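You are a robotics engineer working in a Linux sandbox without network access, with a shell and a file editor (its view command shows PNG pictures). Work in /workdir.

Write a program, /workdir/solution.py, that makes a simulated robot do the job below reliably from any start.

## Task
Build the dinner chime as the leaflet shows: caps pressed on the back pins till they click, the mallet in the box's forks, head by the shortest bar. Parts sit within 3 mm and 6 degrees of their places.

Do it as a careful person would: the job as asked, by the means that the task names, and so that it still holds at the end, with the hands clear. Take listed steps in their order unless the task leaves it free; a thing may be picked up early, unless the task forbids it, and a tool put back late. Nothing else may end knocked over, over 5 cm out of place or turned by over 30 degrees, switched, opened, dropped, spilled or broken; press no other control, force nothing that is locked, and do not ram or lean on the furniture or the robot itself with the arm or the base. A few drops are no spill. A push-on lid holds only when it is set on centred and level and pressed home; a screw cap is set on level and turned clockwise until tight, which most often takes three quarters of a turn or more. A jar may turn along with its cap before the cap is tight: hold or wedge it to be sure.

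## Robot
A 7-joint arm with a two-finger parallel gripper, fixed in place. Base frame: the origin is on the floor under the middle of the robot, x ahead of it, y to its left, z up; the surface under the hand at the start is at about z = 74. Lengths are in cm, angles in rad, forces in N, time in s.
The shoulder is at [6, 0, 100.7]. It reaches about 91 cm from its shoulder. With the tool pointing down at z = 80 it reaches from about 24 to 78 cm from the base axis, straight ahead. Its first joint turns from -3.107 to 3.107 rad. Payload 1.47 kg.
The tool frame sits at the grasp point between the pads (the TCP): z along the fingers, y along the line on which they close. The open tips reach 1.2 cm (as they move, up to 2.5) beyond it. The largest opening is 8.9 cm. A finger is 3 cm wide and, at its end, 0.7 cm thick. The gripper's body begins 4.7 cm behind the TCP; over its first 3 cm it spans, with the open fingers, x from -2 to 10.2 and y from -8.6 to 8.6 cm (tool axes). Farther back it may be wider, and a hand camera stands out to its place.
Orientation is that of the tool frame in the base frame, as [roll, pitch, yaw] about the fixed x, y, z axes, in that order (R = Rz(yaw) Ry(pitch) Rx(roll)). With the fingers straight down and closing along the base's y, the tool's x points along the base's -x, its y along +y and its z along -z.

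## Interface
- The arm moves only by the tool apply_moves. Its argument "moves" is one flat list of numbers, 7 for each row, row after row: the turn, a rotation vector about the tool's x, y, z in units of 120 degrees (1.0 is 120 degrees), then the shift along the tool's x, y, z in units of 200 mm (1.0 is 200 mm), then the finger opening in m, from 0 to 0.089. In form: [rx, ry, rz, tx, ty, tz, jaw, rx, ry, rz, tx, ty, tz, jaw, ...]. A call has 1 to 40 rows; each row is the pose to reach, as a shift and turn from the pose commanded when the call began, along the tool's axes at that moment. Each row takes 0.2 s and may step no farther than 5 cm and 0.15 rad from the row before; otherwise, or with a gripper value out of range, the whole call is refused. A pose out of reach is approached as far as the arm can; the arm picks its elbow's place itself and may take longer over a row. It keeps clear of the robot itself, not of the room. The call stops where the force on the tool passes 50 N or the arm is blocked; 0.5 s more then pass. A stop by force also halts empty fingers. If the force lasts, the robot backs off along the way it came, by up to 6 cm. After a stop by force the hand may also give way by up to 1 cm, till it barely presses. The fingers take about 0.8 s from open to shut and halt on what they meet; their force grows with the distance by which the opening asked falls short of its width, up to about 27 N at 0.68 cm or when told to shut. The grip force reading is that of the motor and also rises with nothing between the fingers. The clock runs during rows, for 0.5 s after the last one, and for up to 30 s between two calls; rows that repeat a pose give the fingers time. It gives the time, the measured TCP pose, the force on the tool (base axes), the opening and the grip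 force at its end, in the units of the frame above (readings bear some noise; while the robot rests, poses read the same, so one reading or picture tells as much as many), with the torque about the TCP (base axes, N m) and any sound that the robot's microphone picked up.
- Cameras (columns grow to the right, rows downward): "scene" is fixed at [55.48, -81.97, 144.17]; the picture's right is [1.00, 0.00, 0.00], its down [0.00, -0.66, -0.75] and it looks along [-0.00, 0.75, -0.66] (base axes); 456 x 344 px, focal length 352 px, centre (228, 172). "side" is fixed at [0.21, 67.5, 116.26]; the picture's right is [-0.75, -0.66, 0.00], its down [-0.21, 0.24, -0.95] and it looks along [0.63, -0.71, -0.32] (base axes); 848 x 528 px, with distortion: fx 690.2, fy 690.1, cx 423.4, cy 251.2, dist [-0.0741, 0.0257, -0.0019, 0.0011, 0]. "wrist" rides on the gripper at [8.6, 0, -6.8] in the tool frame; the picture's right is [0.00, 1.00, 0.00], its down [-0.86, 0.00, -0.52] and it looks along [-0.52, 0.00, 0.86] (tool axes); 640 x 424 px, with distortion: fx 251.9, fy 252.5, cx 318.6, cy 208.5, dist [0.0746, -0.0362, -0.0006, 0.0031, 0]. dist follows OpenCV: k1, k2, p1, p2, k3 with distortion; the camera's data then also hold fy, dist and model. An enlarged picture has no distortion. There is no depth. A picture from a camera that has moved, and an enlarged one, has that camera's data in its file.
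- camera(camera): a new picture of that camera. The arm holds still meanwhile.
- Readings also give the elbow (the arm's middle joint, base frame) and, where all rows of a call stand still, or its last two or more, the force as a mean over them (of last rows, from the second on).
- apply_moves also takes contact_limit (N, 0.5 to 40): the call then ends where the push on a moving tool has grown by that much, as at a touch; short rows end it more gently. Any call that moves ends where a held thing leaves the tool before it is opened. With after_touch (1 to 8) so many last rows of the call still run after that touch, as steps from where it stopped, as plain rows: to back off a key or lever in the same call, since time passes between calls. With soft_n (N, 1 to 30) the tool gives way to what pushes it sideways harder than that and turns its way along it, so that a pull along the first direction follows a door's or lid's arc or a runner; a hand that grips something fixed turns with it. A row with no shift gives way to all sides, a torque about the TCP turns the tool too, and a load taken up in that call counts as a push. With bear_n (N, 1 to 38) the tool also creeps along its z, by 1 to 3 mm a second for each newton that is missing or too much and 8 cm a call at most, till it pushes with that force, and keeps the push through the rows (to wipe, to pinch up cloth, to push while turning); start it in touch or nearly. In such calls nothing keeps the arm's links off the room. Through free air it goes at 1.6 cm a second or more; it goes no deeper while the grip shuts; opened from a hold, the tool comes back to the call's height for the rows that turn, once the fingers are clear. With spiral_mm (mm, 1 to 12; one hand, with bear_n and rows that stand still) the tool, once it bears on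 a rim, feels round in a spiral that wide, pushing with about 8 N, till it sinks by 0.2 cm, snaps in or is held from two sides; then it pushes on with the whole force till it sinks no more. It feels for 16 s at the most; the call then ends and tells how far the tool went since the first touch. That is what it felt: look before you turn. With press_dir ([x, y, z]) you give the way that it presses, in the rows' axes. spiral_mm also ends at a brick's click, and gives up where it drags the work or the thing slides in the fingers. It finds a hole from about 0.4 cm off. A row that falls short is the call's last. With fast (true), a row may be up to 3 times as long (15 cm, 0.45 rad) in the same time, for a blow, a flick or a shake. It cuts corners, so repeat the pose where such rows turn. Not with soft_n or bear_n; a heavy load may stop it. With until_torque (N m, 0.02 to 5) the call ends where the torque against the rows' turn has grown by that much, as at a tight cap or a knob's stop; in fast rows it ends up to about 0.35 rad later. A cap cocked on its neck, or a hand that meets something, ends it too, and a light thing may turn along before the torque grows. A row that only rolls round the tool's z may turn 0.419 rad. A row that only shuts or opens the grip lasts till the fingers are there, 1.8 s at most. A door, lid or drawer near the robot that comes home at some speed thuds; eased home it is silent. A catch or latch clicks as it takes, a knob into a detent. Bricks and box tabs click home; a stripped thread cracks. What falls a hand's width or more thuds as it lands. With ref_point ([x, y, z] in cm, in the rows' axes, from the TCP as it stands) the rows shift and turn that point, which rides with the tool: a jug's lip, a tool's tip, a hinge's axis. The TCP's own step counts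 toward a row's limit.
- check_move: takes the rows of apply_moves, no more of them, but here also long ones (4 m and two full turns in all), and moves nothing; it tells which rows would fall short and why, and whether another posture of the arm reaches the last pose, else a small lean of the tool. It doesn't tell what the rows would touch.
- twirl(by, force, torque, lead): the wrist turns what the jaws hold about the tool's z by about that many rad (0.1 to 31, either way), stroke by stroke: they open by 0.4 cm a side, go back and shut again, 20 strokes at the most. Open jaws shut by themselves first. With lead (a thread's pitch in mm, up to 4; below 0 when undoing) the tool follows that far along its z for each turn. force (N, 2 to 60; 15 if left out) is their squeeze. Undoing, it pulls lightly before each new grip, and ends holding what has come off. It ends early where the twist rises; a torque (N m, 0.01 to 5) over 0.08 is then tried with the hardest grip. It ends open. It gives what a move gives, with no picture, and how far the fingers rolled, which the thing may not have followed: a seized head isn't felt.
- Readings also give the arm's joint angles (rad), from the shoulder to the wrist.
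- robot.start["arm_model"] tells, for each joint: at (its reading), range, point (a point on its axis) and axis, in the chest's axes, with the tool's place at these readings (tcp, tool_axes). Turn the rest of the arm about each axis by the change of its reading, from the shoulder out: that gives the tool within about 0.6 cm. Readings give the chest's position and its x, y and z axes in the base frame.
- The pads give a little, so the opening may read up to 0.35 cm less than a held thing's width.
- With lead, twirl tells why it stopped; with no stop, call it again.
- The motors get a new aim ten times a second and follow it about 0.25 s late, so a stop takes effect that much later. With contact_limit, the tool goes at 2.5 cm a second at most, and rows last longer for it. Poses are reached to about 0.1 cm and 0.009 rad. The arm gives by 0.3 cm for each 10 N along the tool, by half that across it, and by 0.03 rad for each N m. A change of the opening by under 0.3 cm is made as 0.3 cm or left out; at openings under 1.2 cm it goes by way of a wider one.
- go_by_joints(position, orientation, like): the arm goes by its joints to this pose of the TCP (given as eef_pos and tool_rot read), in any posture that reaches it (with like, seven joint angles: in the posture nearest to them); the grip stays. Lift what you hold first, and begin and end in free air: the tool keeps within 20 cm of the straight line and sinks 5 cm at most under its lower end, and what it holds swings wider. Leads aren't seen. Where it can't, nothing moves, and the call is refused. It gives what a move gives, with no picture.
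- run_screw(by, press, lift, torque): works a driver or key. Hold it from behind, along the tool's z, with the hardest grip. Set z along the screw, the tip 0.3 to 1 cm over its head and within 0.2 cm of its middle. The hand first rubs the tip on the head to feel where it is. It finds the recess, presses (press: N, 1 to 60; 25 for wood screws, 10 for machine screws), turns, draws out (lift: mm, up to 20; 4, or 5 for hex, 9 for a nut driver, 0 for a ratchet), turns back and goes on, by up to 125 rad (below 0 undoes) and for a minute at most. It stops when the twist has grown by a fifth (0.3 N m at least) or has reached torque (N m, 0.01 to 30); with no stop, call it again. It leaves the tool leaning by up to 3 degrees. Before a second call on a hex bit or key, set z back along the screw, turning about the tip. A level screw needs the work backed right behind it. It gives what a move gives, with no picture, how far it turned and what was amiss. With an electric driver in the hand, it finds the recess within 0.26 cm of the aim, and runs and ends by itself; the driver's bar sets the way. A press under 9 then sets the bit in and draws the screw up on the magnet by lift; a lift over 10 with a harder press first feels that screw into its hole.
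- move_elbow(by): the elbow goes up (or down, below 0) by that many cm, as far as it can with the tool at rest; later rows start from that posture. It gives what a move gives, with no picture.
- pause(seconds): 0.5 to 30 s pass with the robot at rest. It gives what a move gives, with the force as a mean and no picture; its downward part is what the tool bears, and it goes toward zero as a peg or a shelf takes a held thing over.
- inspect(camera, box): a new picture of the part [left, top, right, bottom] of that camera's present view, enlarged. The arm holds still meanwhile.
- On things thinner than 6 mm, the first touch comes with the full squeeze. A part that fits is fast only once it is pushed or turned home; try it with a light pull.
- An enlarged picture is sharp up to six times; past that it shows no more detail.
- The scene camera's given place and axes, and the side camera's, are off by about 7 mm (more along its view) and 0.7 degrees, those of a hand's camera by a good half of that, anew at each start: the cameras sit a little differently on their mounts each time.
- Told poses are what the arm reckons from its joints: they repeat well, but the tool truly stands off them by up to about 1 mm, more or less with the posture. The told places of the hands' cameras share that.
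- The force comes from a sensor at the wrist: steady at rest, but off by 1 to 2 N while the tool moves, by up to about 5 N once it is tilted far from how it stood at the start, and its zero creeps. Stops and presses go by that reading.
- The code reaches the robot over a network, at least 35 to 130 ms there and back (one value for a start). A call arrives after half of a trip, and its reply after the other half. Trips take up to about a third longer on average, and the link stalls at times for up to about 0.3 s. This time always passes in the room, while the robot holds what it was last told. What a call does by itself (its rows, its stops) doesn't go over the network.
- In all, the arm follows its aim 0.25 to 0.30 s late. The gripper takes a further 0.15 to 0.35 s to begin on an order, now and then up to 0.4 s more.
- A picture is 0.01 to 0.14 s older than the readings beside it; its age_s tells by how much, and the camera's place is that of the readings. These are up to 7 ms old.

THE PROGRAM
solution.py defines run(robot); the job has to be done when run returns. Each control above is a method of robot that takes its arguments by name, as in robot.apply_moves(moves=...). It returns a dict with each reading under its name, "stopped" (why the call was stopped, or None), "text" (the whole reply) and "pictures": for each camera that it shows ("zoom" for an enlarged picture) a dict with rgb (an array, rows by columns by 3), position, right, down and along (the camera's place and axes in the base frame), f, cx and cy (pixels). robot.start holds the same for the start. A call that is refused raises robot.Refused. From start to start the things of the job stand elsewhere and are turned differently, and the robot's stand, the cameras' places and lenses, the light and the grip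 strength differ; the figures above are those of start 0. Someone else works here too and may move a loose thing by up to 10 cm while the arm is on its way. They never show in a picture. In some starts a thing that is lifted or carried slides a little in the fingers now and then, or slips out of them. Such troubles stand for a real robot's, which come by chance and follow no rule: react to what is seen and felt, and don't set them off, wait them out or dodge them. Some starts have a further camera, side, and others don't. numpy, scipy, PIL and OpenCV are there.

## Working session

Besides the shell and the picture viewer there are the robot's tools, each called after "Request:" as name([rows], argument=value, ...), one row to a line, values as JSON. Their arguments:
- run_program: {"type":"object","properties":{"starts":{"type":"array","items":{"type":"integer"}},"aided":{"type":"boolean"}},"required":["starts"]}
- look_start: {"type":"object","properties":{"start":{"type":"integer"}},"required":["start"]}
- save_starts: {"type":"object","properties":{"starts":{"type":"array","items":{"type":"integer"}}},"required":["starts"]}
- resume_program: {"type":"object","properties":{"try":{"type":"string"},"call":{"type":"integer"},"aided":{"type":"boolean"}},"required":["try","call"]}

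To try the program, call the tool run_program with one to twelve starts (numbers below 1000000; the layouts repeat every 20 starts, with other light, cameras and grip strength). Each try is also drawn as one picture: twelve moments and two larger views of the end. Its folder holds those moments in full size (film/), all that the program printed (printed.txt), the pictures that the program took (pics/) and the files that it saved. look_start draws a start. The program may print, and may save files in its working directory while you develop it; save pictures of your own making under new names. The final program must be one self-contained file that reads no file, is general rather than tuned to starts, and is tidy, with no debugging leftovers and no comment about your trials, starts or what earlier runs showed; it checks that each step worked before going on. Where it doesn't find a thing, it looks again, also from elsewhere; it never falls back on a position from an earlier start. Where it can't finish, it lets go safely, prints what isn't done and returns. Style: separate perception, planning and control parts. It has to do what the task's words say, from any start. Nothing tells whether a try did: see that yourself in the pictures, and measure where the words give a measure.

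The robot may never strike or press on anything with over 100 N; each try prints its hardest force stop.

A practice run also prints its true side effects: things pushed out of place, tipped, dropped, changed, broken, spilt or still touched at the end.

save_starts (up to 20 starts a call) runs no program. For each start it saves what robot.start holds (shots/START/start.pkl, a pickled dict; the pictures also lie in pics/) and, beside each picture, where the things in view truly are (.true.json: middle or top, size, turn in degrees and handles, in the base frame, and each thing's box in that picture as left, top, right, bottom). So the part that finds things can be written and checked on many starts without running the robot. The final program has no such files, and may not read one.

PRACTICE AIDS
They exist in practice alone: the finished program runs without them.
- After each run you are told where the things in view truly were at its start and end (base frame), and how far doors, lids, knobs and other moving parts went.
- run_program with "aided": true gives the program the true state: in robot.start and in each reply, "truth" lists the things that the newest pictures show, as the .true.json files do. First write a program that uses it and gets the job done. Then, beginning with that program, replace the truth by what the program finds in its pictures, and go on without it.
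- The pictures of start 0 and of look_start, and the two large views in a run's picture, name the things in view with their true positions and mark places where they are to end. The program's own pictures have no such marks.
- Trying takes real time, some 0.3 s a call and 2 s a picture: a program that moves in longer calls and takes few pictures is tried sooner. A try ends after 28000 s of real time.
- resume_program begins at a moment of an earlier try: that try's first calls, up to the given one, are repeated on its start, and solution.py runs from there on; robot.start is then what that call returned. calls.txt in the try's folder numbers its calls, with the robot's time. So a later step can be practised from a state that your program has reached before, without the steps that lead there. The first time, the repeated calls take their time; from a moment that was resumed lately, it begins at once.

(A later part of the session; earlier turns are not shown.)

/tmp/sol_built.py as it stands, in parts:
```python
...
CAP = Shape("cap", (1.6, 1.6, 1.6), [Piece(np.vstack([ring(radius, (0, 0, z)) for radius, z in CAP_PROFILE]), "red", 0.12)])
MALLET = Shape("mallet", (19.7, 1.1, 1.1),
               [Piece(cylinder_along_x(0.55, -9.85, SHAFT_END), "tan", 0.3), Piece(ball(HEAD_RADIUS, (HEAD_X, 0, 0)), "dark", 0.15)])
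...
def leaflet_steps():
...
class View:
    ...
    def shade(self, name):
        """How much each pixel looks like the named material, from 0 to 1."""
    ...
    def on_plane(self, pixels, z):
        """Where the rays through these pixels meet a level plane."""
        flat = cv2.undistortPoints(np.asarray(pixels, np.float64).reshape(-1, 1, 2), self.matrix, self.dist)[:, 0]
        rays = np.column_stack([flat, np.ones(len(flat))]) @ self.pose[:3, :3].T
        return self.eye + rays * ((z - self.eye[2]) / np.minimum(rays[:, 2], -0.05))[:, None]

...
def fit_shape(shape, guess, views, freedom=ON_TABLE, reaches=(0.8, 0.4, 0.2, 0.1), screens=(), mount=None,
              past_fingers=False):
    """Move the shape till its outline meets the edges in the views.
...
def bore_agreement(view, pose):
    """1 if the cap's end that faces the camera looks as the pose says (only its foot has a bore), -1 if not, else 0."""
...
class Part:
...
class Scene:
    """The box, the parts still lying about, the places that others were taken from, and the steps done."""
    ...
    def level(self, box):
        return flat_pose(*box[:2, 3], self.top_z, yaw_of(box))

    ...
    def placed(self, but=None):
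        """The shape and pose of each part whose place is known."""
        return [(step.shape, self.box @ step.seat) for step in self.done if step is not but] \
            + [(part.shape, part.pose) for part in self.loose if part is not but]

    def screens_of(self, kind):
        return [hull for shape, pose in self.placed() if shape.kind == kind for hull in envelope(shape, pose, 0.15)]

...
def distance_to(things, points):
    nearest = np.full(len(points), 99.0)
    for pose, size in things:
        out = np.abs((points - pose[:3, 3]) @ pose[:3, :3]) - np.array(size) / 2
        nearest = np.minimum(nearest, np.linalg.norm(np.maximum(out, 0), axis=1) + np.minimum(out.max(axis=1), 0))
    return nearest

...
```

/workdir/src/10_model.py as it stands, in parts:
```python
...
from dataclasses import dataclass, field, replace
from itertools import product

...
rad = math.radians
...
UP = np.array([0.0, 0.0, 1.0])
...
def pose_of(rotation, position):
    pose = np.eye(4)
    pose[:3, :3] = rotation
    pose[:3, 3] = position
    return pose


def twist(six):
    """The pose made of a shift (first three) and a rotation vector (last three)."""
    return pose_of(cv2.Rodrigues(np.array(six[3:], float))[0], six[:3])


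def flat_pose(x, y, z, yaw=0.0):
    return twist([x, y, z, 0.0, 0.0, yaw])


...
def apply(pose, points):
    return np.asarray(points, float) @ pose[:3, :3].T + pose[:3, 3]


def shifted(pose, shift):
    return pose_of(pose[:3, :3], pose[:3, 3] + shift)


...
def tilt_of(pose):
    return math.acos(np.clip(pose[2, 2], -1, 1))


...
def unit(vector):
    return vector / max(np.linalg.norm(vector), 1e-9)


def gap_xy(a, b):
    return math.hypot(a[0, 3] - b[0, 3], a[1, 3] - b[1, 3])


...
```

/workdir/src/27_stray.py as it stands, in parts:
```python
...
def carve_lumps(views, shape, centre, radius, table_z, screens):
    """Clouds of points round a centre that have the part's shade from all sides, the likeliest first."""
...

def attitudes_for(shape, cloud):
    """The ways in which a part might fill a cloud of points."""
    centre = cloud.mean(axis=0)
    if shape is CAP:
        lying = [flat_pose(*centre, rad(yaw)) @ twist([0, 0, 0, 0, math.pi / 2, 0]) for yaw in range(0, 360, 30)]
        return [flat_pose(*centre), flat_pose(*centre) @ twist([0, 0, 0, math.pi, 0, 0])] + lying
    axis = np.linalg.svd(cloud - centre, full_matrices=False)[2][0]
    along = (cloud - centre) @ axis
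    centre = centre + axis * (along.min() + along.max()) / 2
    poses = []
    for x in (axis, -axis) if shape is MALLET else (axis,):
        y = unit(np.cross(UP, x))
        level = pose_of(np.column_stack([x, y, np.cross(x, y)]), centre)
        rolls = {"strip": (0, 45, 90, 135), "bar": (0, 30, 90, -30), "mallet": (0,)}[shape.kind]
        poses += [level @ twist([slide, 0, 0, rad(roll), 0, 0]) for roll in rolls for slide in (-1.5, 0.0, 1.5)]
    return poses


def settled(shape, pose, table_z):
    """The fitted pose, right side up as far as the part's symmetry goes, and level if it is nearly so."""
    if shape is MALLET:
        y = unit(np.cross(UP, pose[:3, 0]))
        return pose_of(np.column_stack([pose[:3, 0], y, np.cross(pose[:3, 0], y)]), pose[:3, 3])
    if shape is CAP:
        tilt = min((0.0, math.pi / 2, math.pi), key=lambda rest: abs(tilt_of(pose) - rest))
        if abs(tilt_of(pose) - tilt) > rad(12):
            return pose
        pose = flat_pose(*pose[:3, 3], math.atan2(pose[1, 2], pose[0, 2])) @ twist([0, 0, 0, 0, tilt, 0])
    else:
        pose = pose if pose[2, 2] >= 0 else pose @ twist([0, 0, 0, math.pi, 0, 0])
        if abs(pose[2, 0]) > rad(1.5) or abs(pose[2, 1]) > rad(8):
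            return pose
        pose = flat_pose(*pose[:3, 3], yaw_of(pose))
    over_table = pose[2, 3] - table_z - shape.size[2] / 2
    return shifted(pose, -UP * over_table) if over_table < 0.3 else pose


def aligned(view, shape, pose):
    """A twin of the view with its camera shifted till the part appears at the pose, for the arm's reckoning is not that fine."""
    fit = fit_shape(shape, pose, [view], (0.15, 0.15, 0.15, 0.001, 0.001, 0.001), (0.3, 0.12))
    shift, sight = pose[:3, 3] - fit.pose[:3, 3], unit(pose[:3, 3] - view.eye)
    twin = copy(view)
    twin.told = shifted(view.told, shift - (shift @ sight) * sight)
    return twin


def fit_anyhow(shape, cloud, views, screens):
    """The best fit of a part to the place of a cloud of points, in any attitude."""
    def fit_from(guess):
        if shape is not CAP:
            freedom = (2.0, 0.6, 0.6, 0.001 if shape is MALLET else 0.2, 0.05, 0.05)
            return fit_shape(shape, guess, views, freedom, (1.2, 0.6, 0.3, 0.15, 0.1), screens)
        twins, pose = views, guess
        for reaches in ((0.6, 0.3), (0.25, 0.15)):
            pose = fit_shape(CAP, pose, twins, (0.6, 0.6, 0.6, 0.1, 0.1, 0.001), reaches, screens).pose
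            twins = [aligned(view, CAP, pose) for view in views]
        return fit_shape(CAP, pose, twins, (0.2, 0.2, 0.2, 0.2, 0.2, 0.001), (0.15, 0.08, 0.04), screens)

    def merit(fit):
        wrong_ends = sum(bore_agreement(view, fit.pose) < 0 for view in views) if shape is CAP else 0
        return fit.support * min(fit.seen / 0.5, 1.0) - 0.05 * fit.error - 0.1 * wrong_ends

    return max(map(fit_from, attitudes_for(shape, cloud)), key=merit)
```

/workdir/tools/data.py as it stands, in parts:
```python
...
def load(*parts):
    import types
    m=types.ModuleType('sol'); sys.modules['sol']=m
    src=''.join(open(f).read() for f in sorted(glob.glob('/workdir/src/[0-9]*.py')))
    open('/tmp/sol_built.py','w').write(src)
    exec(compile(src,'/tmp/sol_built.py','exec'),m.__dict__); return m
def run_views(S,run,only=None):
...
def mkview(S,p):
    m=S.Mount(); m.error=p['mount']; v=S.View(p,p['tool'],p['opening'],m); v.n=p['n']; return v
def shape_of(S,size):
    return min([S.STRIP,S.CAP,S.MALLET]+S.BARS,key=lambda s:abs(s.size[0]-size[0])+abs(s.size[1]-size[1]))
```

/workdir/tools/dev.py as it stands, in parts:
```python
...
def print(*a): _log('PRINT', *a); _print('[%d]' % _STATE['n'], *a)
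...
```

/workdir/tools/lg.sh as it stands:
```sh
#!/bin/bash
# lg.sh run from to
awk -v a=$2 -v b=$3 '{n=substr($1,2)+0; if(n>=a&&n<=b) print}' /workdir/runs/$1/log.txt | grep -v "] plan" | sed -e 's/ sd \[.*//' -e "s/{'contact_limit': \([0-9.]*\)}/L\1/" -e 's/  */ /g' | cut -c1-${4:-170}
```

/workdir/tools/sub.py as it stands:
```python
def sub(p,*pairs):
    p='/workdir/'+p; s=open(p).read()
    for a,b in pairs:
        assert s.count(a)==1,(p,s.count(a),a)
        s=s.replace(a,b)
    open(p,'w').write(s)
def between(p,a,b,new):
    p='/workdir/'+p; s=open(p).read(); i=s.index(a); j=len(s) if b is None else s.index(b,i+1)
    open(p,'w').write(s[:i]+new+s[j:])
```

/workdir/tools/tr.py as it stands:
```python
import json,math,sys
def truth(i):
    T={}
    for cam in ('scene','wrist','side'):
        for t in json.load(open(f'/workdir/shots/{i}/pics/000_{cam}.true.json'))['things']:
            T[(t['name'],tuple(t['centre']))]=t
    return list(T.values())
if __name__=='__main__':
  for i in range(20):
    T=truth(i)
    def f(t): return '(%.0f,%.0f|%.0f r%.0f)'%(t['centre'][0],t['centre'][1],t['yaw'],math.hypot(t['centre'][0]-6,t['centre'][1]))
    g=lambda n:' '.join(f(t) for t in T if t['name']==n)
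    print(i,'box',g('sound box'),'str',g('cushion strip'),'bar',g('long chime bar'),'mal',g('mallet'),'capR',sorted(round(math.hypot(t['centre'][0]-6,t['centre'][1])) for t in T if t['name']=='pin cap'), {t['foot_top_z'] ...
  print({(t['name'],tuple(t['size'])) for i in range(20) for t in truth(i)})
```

View /workdir/viz/a.png

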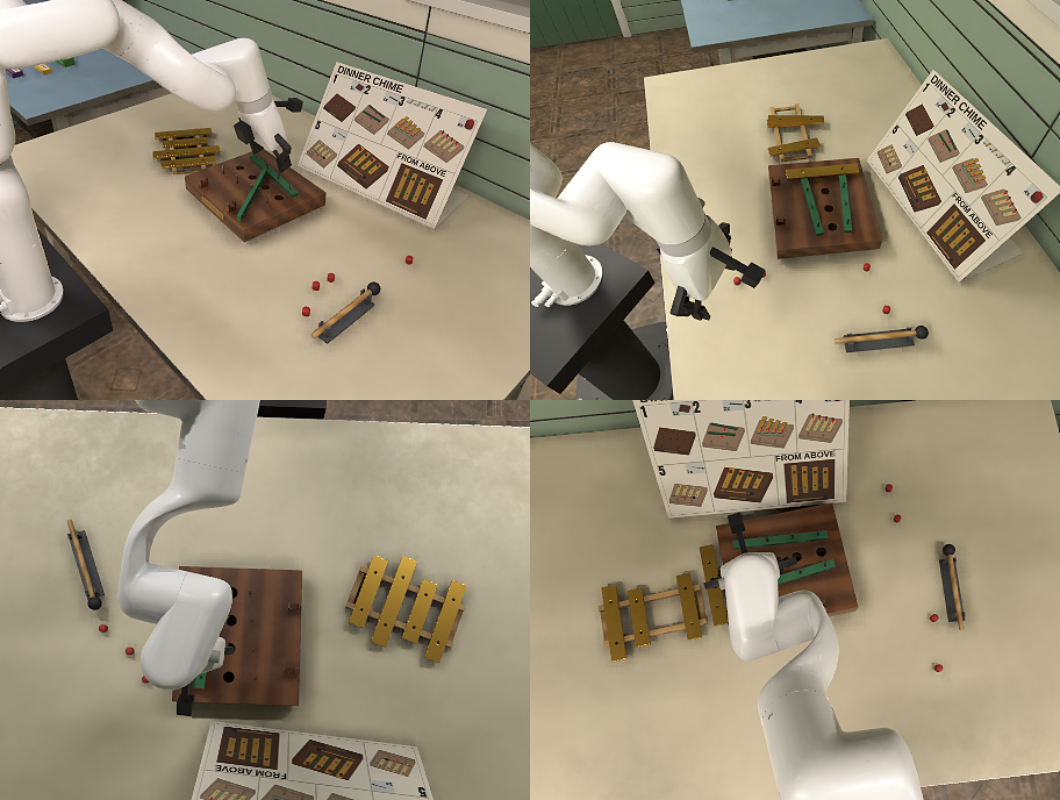

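```bash
cd /workdir && tools/lg.sh 019_start107 42 66 200 | grep -v "update\|lumps\|fit_box" | sed 's/ J .* e[0-9]* / /; s/ sd .*//' | cut -c1-170; echo; tools/lg.sh 019_start100 137 143 200 | grep -v "update\|lumps\|fit_box" | cut -c1-200; python tools/story.py 019_start102 20 330 | cut -c1-200 | grep -v "^[0-9]* ===== .* ex $"
```

```text
[42 68s] anyhow (61.82 2.61 79.18|167.9 -0.1 8.1) tilt 168 sup 0.93 seen 0.81 err 0.44
[42 68s] TRUE cushion strip [61.9, 2.5, 78.9] tilt 0 yaw 8.0
[42 68s] -- take
[43 71s] apply 6 [67.79, 4.04, 86.87] F [-0.2, -0.3, 0.7] o 5.02 g 0.1 
[44 71s] follow strip (61.73 2.66 79.18|0.0 -0.0 -0.2) <-0.09 0.05 -0.00|0.0 -0.0 -0.2> sup 0.89 seen 1.00 err 0.37
[45 74s] apply 8 L6.0 [67.72, 4.04, 84.42] F [-0.1, -0.3, 0.9] o 3.08 g 0.1 
[46 74s] follow strip (61.90 2.71 79.17|-0.0 -0.0 0.1) <0.17 0.05 -0.00|-0.0 -0.0 0.1> sup 0.85 seen 1.00 err 0.45
[47 75s] apply 2 L6.0 [67.88, 4.15, 83.71] F [-0.1, -0.3, 0.9] o 3.08 g 0.0 
[48 77s] apply 8 L4.0 [67.78, 4.15, 81.52] F [-0.3, -0.2, 0.7] o 3.08 g 0.0 
[49 78s] apply 1 [67.82, 4.1, 81.57] F [-0.2, -0.3, 1.0] o 1.79 g 27.9 
[50 80s] apply 6 L10.0 [67.89, 4.11, 84.13] F [-0.2, -0.2, 0.4] o 1.79 g 28.0 
[50 80s] -- seat
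[51 81s] apply 2 [67.9, 4.17, 86.92] F [0.0, -0.2, 0.4] o 1.79 g 28.5 
[52 83s] apply 5 [72.89, 0.52, 86.94] F [-0.4, 0.3, 0.4] o 1.75 g 27.8 
[53 83s] in_hand strip (-6.36 -0.05 1.58|-179.9 -8.0 -0.8) <0.04 0.05 0.00|0.0 -0.0 0.8> sup 0.83 seen 0.54 err 0.39
[53 83s] TRUE cushion strip in tool [-6.39 0.06 1.84] est-true [-0.01 0.11 0.26] tilt 17 est 0.2
[54 85s] apply 7 L6.0 [72.9, 0.57, 84.62] F [-0.5, 0.2, 0.4] o 1.75 g 27.6 
[55 85s] in_hand strip (-6.39 -0.04 1.57|-179.9 -8.0 -0.9) <-0.03 -0.01 0.00|0.0 -0.0 0.0> sup 0.88 seen 0.53 err 0.47
[55 85s] TRUE cushion strip in tool [-6.42 0.05 1.82] est-true [0. 0.09 0.25] tilt 18 est 0.4
[56 87s] apply 3 [72.95, 0.49, 84.38] F [0.0, 0.1, 1.1] o 1.75 g 27.1 
[57 89s] apply 18 L4.0 [72.97, 0.37, 83.72] F [0.7, -2.2, 0.9] o 1.75 g 27.8 stopped in row 5: TOUCH
[58 93s] apply 20 {'bear_n': 6.0, 'press_dir': [-0.13359934254614414, -0.007524516388626997, 0.9910068603820843]} [73.0, 0.43, 83.48] F [0.0, -2.1, 4.9] o 1.82 g 27.8 
[59 108s] apply 3 {'bear_n': 6.0, 'press_dir': [-0.13954311464423652, -0.006528103753278267, 0.9901944773713758], 'spiral_mm': 5} [72.29, -0.53, 83.22] F [3.3, -0.3, 5.3]
[60 109s] apply 4 [72.16, -0.73, 84.14] F [-0.4, 0.9, 1.0] o 1.82 g 28.2 
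[61 110s] apply 2 [72.05, -0.63, 86.85] F [-0.5, 0.2, 0.1] o 1.82 g 28.0 
[62 111s] apply 3 [72.95, 0.49, 86.97] F [-0.6, 0.1, 0.2] o 1.82 g 28.3 
[63 111s] in_hand strip (-6.39 -0.05 1.58|-179.9 -8.0 -0.7) <0.00 0.01 0.00|0.0 0.0 -0.1> sup 0.89 seen 0.58 err 0.44
[63 111s] TRUE cushion strip in tool [-6.35 0.03 1.91] est-true [-0.08 0.09 0.33] tilt 12 est 0.1
[64 114s] apply 9 [59.64, 6.06, 98.63] F [-0.8, 0.8, 0.6] o 1.82 g 27.6 
[66 117s] apply 9 [71.98, -0.61, 86.96] F [-0.5, 0.1, 0.3] o 1.82 g 27.7 

[137 225s] anyhow (55.44 -9.51 79.43|90.1 -0.1 31.6) tilt 90 sup 0.65 seen 0.84 err 0.20
[137 225s] TRUE cushion strip [59.6, -6.9, 79.3] tilt 90 yaw 32.0
[137 225s] -- take
[138 234s] apply 18 [48.46, -13.44, 88.86] F [0.1, -0.1, -0.1] o 5.02 g 0.1 J -1.7 2.8 0.5 -1.4 0.6 e116 
[139 236s] apply 9 [47.8, -12.11, 87.47] F [-0.1, 0.2, -0.1] o 5.02 g 0.0 J -2.8 2.6 1.0 -1.7 1.6 e119 out of reach, approached as far as the arm can: row 5 (row 5: joint 1, 6 at its end (1 is at the 
[140 239s] apply 13 [53.77, -13.84, 101.5] F [-0.3, 0.0, -0.3] o 5.02 g 0.1 J -2.8 0.8 2.7 -1.7 -0.8 e118 out of reach, approached as far as the arm can: row 11 (row 11: joint 6 at its end (1 is at th
[141 244s] go_by 0 {'position': [54.02514335153112, -13.913504449450764, 101.98], 'orientation': [3.141592653589793, -0.2617993877991494, -0.28199259089474665], 'like': [-0.28199259089474665, 0.0, 0.0
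[142 248s] apply 18 [49.13, -12.33, 90.95] F [-0.2, 0.5, -0.3] o 5.02 g 0.0 J 1.2 2.7 3.1 0.4 -1.0 e127 
[143 251s] apply 9 [47.44, -11.66, 86.98] F [0.2, 0.4, -0.2] o 5.02 g 0.1 J 1.9 2.2 3.1 -0.3 0.4 e95 
seat26 
27 FORCED DROP 11 
29 PRINT back cushion strip: a strip slipped out of the fingers 
41 fit(54.18 -49.11 78.98 t2 s0.97) T[54.1 -49.2 78.9] t180 y19.0 P(c0.4 l8 t62) take41 seat49 T! confirm58 
79 fit(40.00 -70.43 74.55 t10 s0.83) T[40.0 -70.5 74.5] t0 y-117.0 P(c2.2 l-8 t122) take79 seat87 
88 FORCED DROP 3 
90 PRINT front cushion strip: a strip slipped out of the fingers 
102 fit(46.67 -58.33 78.51 t17 s0.90) T[46.2 -60.5 77.7] t21 y-106.0 P(c1.3 l1 t126) take102 seat110 T! bear SPIRAL T! bear SPIRAL T! bear SPIRAL 
134 PRINT front cushion strip: it did not go on put_down134 
139 PRINT front cushion strip: a strip slipped out of the fingers 
139 ===== front cushion strip table_z 73.98 ex empty 
153 fit(34.00 -54.67 74.54 t3 s0.76) T[34.9 -56.2 74.5] t0 y-59.0 P(c0.0 l-0 t3) take153 seat161 T! bear SPIRAL T! bear SPIRAL T! bear SPIRAL confirm191 
192 ===== longest bar table_z 73.98 P(c0.4 l-0 t-34) take192 seat200 
201 FORCED DROP 0 
203 PRINT longest bar: a bar slipped out of the fingers 
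215 fit(68.97 -24.78 76.32 t11 s0.81) T[69.0 -24.8 76.3] t0 y-142.0 P(c7.0 l-6 t-29) take215 empty ex 
236 fit(70.82 -23.13 76.27 t15 s0.78) T[70.8 -23.2 76.1] t12 y-137.0 P(c1.9 l14 t-24) take236 seat244 T! confirm253 
254 ===== long bar table_z 73.98 P(c1.8 l22 t-41) take254 seat262 
263 PRINT long bar: a bar slipped out of the fingers 
277 fit(79.61 -13.48 75.93 t10 s0.80) T[79.6 -13.5 75.7] t0 y-142.0 P(c1.0 l8 t-44) take277 seat285 
286 FORCED DROP 1 
288 PRINT long bar: a bar slipped out of the fingers 
300 fit(75.79 -14.96 77.71 t54 s0.44) T[75.7 -16.7 75.7] t0 y-144.0 
306 fit(80.38 -24.22 77.05 t88 s0.20) T[77.2 -18.4 76.3] t0 y-151.0 P(c3.2 l22 t-47) take316 ex
```

```bash
cd /workdir && cat > /tmp/ex.py <<'E'
import sys,re,glob; sys.path.insert(0,'/workdir/tools')
from data import *
def cases(pat='01[0-9]_*',kinds=('strip','bar','mallet')):
    for f in sorted(glob.glob('/workdir/runs/'+pat+'/log.txt')):
        run=f.split('/')[-2]; cur=None; step=None
        for l in open(f):
            m=re.match(r'\[(\d+) \d+s\]\s+(.*)',l)
            if not m: continue
            n,s=int(m[1]),m[2]
            if s.startswith('====='): step=s[6:].split(' table_z')[0]
            if s.startswith('-- examine'):
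                w=s.split(); cur=dict(run=run,n0=n,kind=w[2],spot=np.array([float(x) for x in re.findall(r'-?\d+\.?\d*',s)]),step=step)
            if s.startswith('anyhow') and cur and cur['kind'] in kinds:
                yield dict(cur,n1=n); cur=None
if __name__=='__main__':
    C=list(cases()); print(len(C)); print([(c['run'][:3]+c['run'][9:],c['n0'],c['n1'],c['kind'][0]) for c in C])
E
python /tmp/ex.py; python - <<'E'
import sys; sys.path.insert(0,'/workdir/tools')
from data import *
import cv2
S=load()
P=run_views(S,'019_start102',lambda p:288<p['n']<=300); print([p['n'] for p in P]); print([t for t in P[-1]['truth'] if t['name']=='long chime bar'])
ims=[p['rgb'][:,:,::-1] for p in P[:4]]
cv2.imwrite('/workdir/viz/a.png',np.vstack([np.hstack(ims[:2]),np.hstack(ims[2:])]))
E
```

```text
34
[('01362', 38, 50, 's'), ('01362', 55, 68, 's'), ('01641', 42, 59, 's'), ('01649', 49, 65, 's'), ('01649', 80, 97, 's'), ('01744', 100, 113, 'b'), ('01844', 28, 40, 's'), ('01845', 82, 94, 'b'), ('019100', 30, 42, 's'), ('019100', 71, 83, 's'), ('019100', 88, 101, 's'), ('019100', 106, 119, 's'), ('019100', 124, 137, 's'), ('019100', 149, 164, 's'), ('019100', 172, 187, 's'), ('019100', 189, 201, 's'), ('019102', 29, 41, 's'), ('019102', 64, 79, 's'), ('019102', 90, 102, 's'), ('019102', 139, 153, 's'), ('019102', 203, 215, 'b'), ('019102', 223, 236, 'b'), ('019102', 263, 277, 'b'), ('019102', 288, 300, 'b'), ('019102', 320, 335, 'b'), ('019102', 353, 367, 'b'), ('019102', 385, 399, 'b'), ('019102', 417, 432, 'b'), ('019102', 480, 495, 'b'), ('019107', 30, 42, 's'), ('019107', 77, 91, 's'), ('019113', 29, 41, 's'), ('019113', 73, 85, 's'), ('019113', 114, 126, 'b')]
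[290, 292, 294, 296, 298, 300]
[{'name': 'long chime bar', 'centre': [77.2, -18.4, 76.3], 'size': [3.2, 17.0, 0.6], 'yaw': -151.0, 'tilt': 0, 'foot_top_z': [76.0, 76.6]}]
```

View /workdir/viz/a.png

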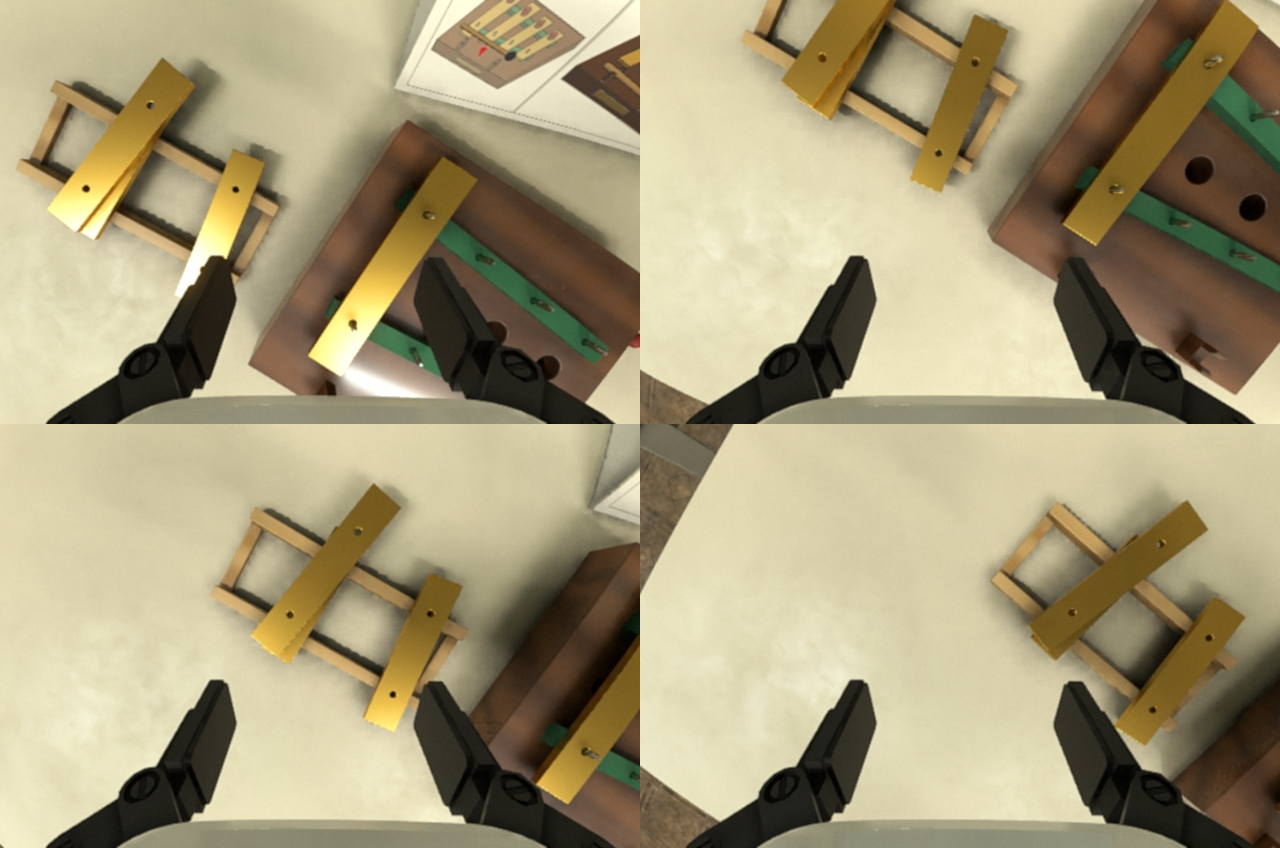

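```bash
cd /workdir && cat > /tmp/e4.py <<'E'
from sub import *
between('src/27_stray.py','def attitudes_for(shape, cloud):','def settled(','''def find_dots(view, shade):
    """The directions in which a view shows small dark spots within a material."""
    kernel = cv2.getStructuringElement(cv2.MORPH_ELLIPSE, (13, 13))
    around, within = (cv2.morphologyEx(image, cv2.MORPH_CLOSE, kernel) for image in (view.light, view.shade(shade)))
    _, _, stats, centres = cv2.connectedComponentsWithStats(((view.light < 0.72 * around) & (within > 0.5)).astype(np.uint8))
    small = (stats[:, [cv2.CC_STAT_WIDTH, cv2.CC_STAT_HEIGHT]].max(axis=1) <= 14) & (stats[:, cv2.CC_STAT_AREA] >= 3)
    return [unit(point - view.eye) for point in view.on_plane(centres[small], 0.0)] if small.any() else []


def along_axis(middle, axis):
    """The pose with its x along the axis and its y level."""
    y = unit(np.cross(UP, axis))
    return pose_of(np.column_stack([axis, y, np.cross(axis, y)]), middle)


def poses_by_holes(shape, views, table_z):
    """The poses in which two neighbouring holes of a part would be at dark spots that two views agree on."""
    dots = {view: find_dots(view, shape.pieces[0].shade) for view in views}
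    poses = []
    for one, other in combinations(views, 2):
        holes = []
        for ray, other_ray in product(dots[one], dots[other]):
            lengths = np.linalg.lstsq(np.column_stack([ray, -other_ray]), other.eye - one.eye, rcond=None)[0]
            here, there = one.eye + lengths[0] * ray, other.eye + lengths[1] * other_ray
            if np.linalg.norm(here - there) < 0.25 and table_z < here[2] < table_z + 12.0:
                holes.append((here + there) / 2)
        for first, second in combinations(holes, 2):
            axis = unit(second - first)
            if abs(np.linalg.norm(second - first) - (shape.holes[1] - shape.holes[0])) < 0.3 and abs(axis[2]) < 0.8:
                for x in np.add(shape.holes[:-1], shape.holes[1:]) / 2:
                    pose = along_axis((first + second) / 2, axis) @ flat_pose(x, 0, -shape.size[2] / 2)
                    if all(gap_xy(pose, known) > 0.6 or abs(axis @ known[:3, 0]) < 0.99 for known in poses):
                        poses.append(pose)
    return poses


def poses_by_cloud(shape, cloud):
    """The ways in which a long part might fill a cloud of points."""
    middle = cloud.mean(axis=0)
    axis = np.linalg.svd(cloud - middle, full_matrices=False)[2][0]
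    rolls = {"strip": (0, 90), "bar": (0, 35, -35, 70, -70), "mallet": (0,)}[shape.kind]
    return [along_axis(middle, sign * axis) @ twist([0, 0, 0, rad(roll), 0, 0])
            for sign in ((1, -1) if shape is MALLET else (1,)) for roll in rolls]


''')
between('src/27_stray.py','def settled(','def aligned(','''def settled(shape, pose, table_z):
    """The fitted pose, right side up as far as the part's symmetry goes, and on the table if it is nearly so."""
    if shape is MALLET:
        return along_axis(pose[:3, 3], pose[:3, 0])
    if shape is CAP:
        tilt = min((0.0, math.pi / 2, math.pi), key=lambda rest: abs(tilt_of(pose) - rest))
        if abs(tilt_of(pose) - tilt) > rad(12):
            return pose
        pose = flat_pose(*pose[:3, 3], math.atan2(pose[1, 2], pose[0, 2])) @ twist([0, 0, 0, 0, tilt, 0])
    else:
        pose = pose if pose[2, 2] >= 0 else pose @ twist([0, 0, 0, math.pi, 0, 0])
        if abs(pose[2, 0]) > rad(1.2):
            return pose
        pose = pose @ twist([0, 0, 0, *pose[:3, :3].T @ np.cross(pose[:3, 0], pose[:3, 0] * [1, 1, 0])])
    over_table = apply(pose, shape.pieces[0].points)[:, 2].min() - table_z
    return shifted(pose, -UP * over_table) if over_table < 0.3 else pose


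''')
between('src/27_stray.py','def fit_anyhow(',None,'''def merit_of(fit):
    return fit.support * min(fit.seen / 0.5, 1.0) - 0.05 * fit.error


def fit_stray_cap(cloud, views, screens):
    """The best fit of a cap to the place of a cloud of points: upright, on its head or on its side."""
    def fit_from(pose):
        twins = views
        for reaches in ((0.6, 0.3), (0.25, 0.15)):
            pose = fit_shape(CAP, pose, twins, (0.6, 0.6, 0.6, 0.1, 0.1, 0.001), reaches, screens).pose
            twins = [aligned(view, CAP, pose) for view in views]
        return fit_shape(CAP, pose, twins, (0.2, 0.2, 0.2, 0.2, 0.2, 0.001), (0.15, 0.08, 0.04), screens)

    turns = [(0, 0), (0, 180)] + [(yaw, 90) for yaw in range(0, 360, 30)]
    fits = [fit_from(flat_pose(*cloud.mean(axis=0), rad(yaw)) @ twist([0, 0, 0, 0, rad(tilt), 0])) for yaw, tilt in turns]
    return max(fits, key=lambda fit: merit_of(fit) - 0.1 * sum(bore_agreement(view, fit.pose) < 0 for view in views))


def fit_long_stray(shape, guesses, views, known):
    """The best fit of a long part from these guesses, other than to the known ones. It rests on a face unless it is clearly rolled."""
    def fit_from(guess, roll=0.001, reaches=(1.0, 0.5, 0.25, 0.15, 0.1)):
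        return fit_shape(shape, guess, views, (2.0, 0.6, 0.6, roll, 0.05, 0.05), reaches)

    def merit(fit):
        taken = any(distance_to([(pose, shape.size)], apply(fit.pose, [(-4, 0, 0), (4, 0, 0)])).max() < 0 for pose in known)
        return 0.0 if taken else merit_of(fit) - 0.1 * (0.1 < abs(fit.pose[2, 1]) < 0.97)

    fits = sorted(map(fit_from, guesses), key=merit, reverse=True)
    fits += [fit_from(fit.pose @ flat_pose(slide, 0, 0)) for fit in fits[:2] for slide in np.arange(-7.5, 7.6, 1.5)]
    best = max(fits, key=merit)
    rolled = [fit_from(best.pose @ twist([0, 0, 0, roll, 0, 0]), 0.2, (0.4, 0.2, 0.1)) for roll in (-0.35, 0.35) if shape.holes]
    best = max([best] + [fit for fit in rolled if merit_of(fit) > merit_of(best) + 0.1], key=merit_of)
    return best if merit(best) else replace(best, support=0.0)
''')
sub('src/10_model.py',("from itertools import product","from itertools import combinations, product"))
E
PYTHONPATH=tools python /tmp/e4.py; cat > /tmp/ls.py <<'E'
exec(open('/tmp/ex.py').read().split("if __name__")[0])
import time,pickle,os
S=load(); np.set_printoptions(precision=2,suppress=True)
def get(c):
    f='/tmp/case_%s_%d.pkl'%(c['run'],c['n0'])
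    if not os.path.exists(f): pickle.dump(run_views(S,c['run'],lambda p:c['n0']<p['n']<=c['n1']),open(f,'wb'))
    P=pickle.load(open(f,'rb')); p=P[-1]; sc=S.Scene(S.leaflet_steps()); sc.box=p['box']; sc.table_z=p['table_z']; sc.done=[sc.wanted[i] for i in p['done']]
    sc.loose=[S.Part(shape_of(S,s),q) for s,q in p['loose']]
    shape=[s for s in sc.wanted if s.name==c['step']][0].shape
    return sc,shape,[mkview(S,p) for p in P],[t for p in P[::-1] for t in (p['truth'] or [])]
def err(shape,pose,T):
    nm={'strip':'strip','bar':'chime bar','mallet':'mallet'}[shape.kind]
    T=[t for t in T if t['name'].endswith(nm) and (shape.kind!='bar' or abs(max(t['size'])-shape.size[0])<.1)]
    if not T: return 'no truth'
    t=min(T,key=lambda t:np.linalg.norm(t['centre']-pose[:3,3]))
    return 'err %s tilt %.0f/%d'%(pose[:3,:3].T@(pose[:3,3]-t['centre']),np.degrees(S.tilt_of(pose)),min(t['tilt'],180-t['tilt']))
if __name__=='__main__':
  for c in cases(sys.argv[1] if len(sys.argv)>1 else '01[0-9]_*'):
    sc,shape,V,T=get(c); near=V[-3:]; t0=time.time(); screens=sc.screens_of(shape.kind)
    cl=S.carve_lumps(V[:3],shape,c['spot'],22.0,sc.table_z,screens)
    mid=cl[0].mean(axis=0) if cl else c['spot']
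    H=S.poses_by_holes(shape,near,sc.table_z) if shape.holes else []
    G=H+[g for cloud in S.carve_lumps(near,shape,mid,0.8*shape.size[0]+2,sc.table_z,screens)[:1] for g in S.poses_by_cloud(shape,cloud)]
    if not G: print(c['run'],c['n0'],'none'); continue
    f=S.fit_long_stray(shape,G,near,[q for s,q in sc.placed() if s.kind==shape.kind])
    print(c['run'][:3]+c['run'][9:],c['n0'],shape.kind,'H',len(H),'sup %.2f seen %.2f'%(f.support,f.seen),err(shape,S.settled(shape,f.pose,sc.table_z),T),'%.0fs'%(time.time()-t0))
E
python /tmp/ls.py
```

```text
01362 38 strip H 5 sup 0.92 seen 1.00 err [-0.09  0.   -0.02] tilt 0/0 2s
01362 55 strip H 5 sup 0.86 seen 1.00 err [-0.02  0.   -0.02] tilt 0/0 2s
01641 42 strip H 8 sup 1.00 seen 0.89 err [-0.01  0.06 -0.01] tilt 0/0 2s
01649 49 strip H 12 sup 1.00 seen 0.99 err [-0.08  0.11 -0.06] tilt 0/0 2s
01649 80 strip H 9 sup 0.99 seen 1.00 err [0.13 0.04 0.05] tilt 0/0 2s
01744 100 bar H 1 sup 0.87 seen 0.88 err [ 0.09 -0.01  0.08] tilt 0/0 1s
01844 28 strip H 5 sup 0.99 seen 0.99 err [-0.04 -0.04 -0.02] tilt 0/0 1s
01845 82 bar H 7 sup 0.91 seen 0.87 err [-0.13  0.    0.19] tilt 0/0 2s
019100 30 strip H 14 sup 0.85 seen 0.83 err [-1.95 -0.07  0.04] tilt 24/19 2s
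019100 71 strip H 0 sup 0.87 seen 0.85 err [ 0.07 -0.07 -0.  ] tilt 90/90 1s
019100 88 strip H 0 sup 0.97 seen 0.83 err [ 0.07 -0.1  -0.01] tilt 90/90 1s
019100 106 strip H 0 sup 0.95 seen 0.81 err [0.09 0.14 0.01] tilt 90/90 1s
019100 124 strip H 0 sup 0.91 seen 0.76 err [0.08 0.13 0.04] tilt 90/90 1s
019100 149 strip H 0 sup 0.88 seen 0.71 err [0.09 0.12 0.04] tilt 90/90 1s
019100 172 strip H 0 sup 0.76 seen 0.71 err [-0.58  0.15  0.05] tilt 90/90 1s
019100 189 strip H 6 sup 0.98 seen 0.89 err [ 0.07 -0.11 -0.04] tilt 90/90 1s
019102 29 strip H 11 sup 0.98 seen 0.89 err [-0.1  -0.07  0.07] tilt 0/0 2s
019102 64 strip H 5 sup 0.95 seen 0.93 err [ 0.08 -0.18  0.29] tilt 28/0 1s
019102 90 strip H 77 sup 0.93 seen 0.84 err [0.06 0.16 0.17] tilt 17/21 4s
019102 139 strip H 8 sup 0.89 seen 0.81 err [-0.01  0.01 -0.02] tilt 0/0 1s
019102 203 bar H 7 sup 0.55 seen 0.86 err [0.   0.03 0.19] tilt 0/0 2s
019102 223 bar H 3 sup 0.72 seen 0.85 err [-0.04  0.02  0.18] tilt 15/12 1s
019102 263 bar H 8 sup 0.81 seen 0.94 err [ 0.   -0.05  0.16] tilt 0/0 2s
019102 288 bar H 1 sup 0.66 seen 0.87 err [-0.09 -0.02  0.12] tilt 1/0 1s
019102 320 bar H 3 sup 0.59 seen 1.00 err [-0.06  0.03  0.02] tilt 1/0 1s
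019102 353 bar H 3 sup 0.61 seen 1.00 err [-0.01  0.03  0.05] tilt 0/0 1s
019102 385 bar H 1 sup 0.62 seen 1.00 err [-0.02  0.04  0.09] tilt 0/0 1s
019102 417 bar H 4 sup 0.61 seen 1.00 err [-0.01  0.02  0.06] tilt 1/0 1s
019102 480 bar H 3 sup 0.58 seen 1.00 err [-0.03  0.01  0.06] tilt 1/0 1s
019107 30 strip H 13 sup 0.93 seen 0.82 err [ 0.04 -0.17  0.16] tilt 1/0 2s
019107 77 strip H 5 sup 0.96 seen 0.76 err [-0.03  0.16 -0.14] tilt 90/90 1s
019113 29 strip H 11 sup 0.89 seen 0.88 err [ 0.05 -0.02  0.01] tilt 10/18 2s
019113 73 strip H 26 sup 0.99 seen 0.99 err [ 0.05 -0.01  0.06] tilt 0/0 2s
019113 114 bar H 8 sup 0.82 seen 0.84 err [ 0.02  0.06 -0.08] tilt 0/0 2s
```

```bash
cd /workdir && cat > /tmp/e5.py <<'E'
from sub import *
between('src/27_stray.py','def fit_long_stray(',None,'''def fit_long_stray(shape, guesses, views, known):
    """The best fit of a long part from these guesses, other than to the known ones. If it is level, it lies on a face."""
    def fit_from(guess, roll=0.001):
        return fit_shape(shape, guess, views, (2.0, 0.6, 0.6, roll, 0.05, 0.05), (1.0, 0.5, 0.25, 0.15, 0.1))

    def merit(fit):
        taken = any(distance_to([(pose, shape.size)], apply(fit.pose, [(-4, 0, 0), (4, 0, 0)])).max() < 0 for pose in known)
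        return 0.0 if taken else merit_of(fit) - 0.1 * (0.1 < abs(fit.pose[2, 1]) < 0.97)

    fits = sorted(map(fit_from, guesses), key=merit, reverse=True)
    best = max(fits + [fit_from(fit.pose @ flat_pose(slide, 0, 0)) for fit in fits[:2] for slide in np.arange(-7.5, 7.6, 1.5)], key=merit)
    if shape.holes and (abs(best.pose[2, 0]) > rad(2) or best.support < 0.5):
        rolled = [fit_from(best.pose @ twist([slide, 0, 0, roll, 0, 0]), 0.2) for roll in (-0.3, 0.3) for slide in (-2.0, 0.0, 2.0)]
        best = max([best] + [fit for fit in rolled if merit_of(fit) > merit_of(best) + 0.04], key=merit_of)
    return best if merit(best) else replace(best, support=0.0)
''')
E
PYTHONPATH=tools python /tmp/e5.py; python /tmp/ls.py | awk '{split($0,a,"tilt "); split(a[2],b,"[/ ]"); if (b[1]!=0 && b[1]!=90 || b[2]!=b[1]) print}'
```

```text
019100 30 strip H 14 sup 0.94 seen 0.86 err [-0.05 -0.04 -0.  ] tilt 19/19 2s
019102 90 strip H 77 sup 0.89 seen 0.85 err [0.05 0.11 0.24] tilt 19/21 5s
019102 223 bar H 3 sup 0.60 seen 0.85 err [-0.03 -0.02  0.01] tilt 0/12 1s
019102 288 bar H 1 sup 0.66 seen 0.87 err [-0.09 -0.02  0.12] tilt 1/0 1s
019102 320 bar H 3 sup 0.59 seen 1.00 err [-0.06  0.03  0.02] tilt 1/0 1s
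019102 417 bar H 4 sup 0.61 seen 1.00 err [-0.01  0.02  0.06] tilt 1/0 1s
019102 480 bar H 3 sup 0.58 seen 1.00 err [-0.03  0.01  0.06] tilt 1/0 1s
019107 30 strip H 13 sup 0.93 seen 0.82 err [ 0.04 -0.17  0.16] tilt 1/0 2s
019113 29 strip H 11 sup 0.95 seen 0.88 err [ 0.06  0.01 -0.07] tilt 14/18 2s
```

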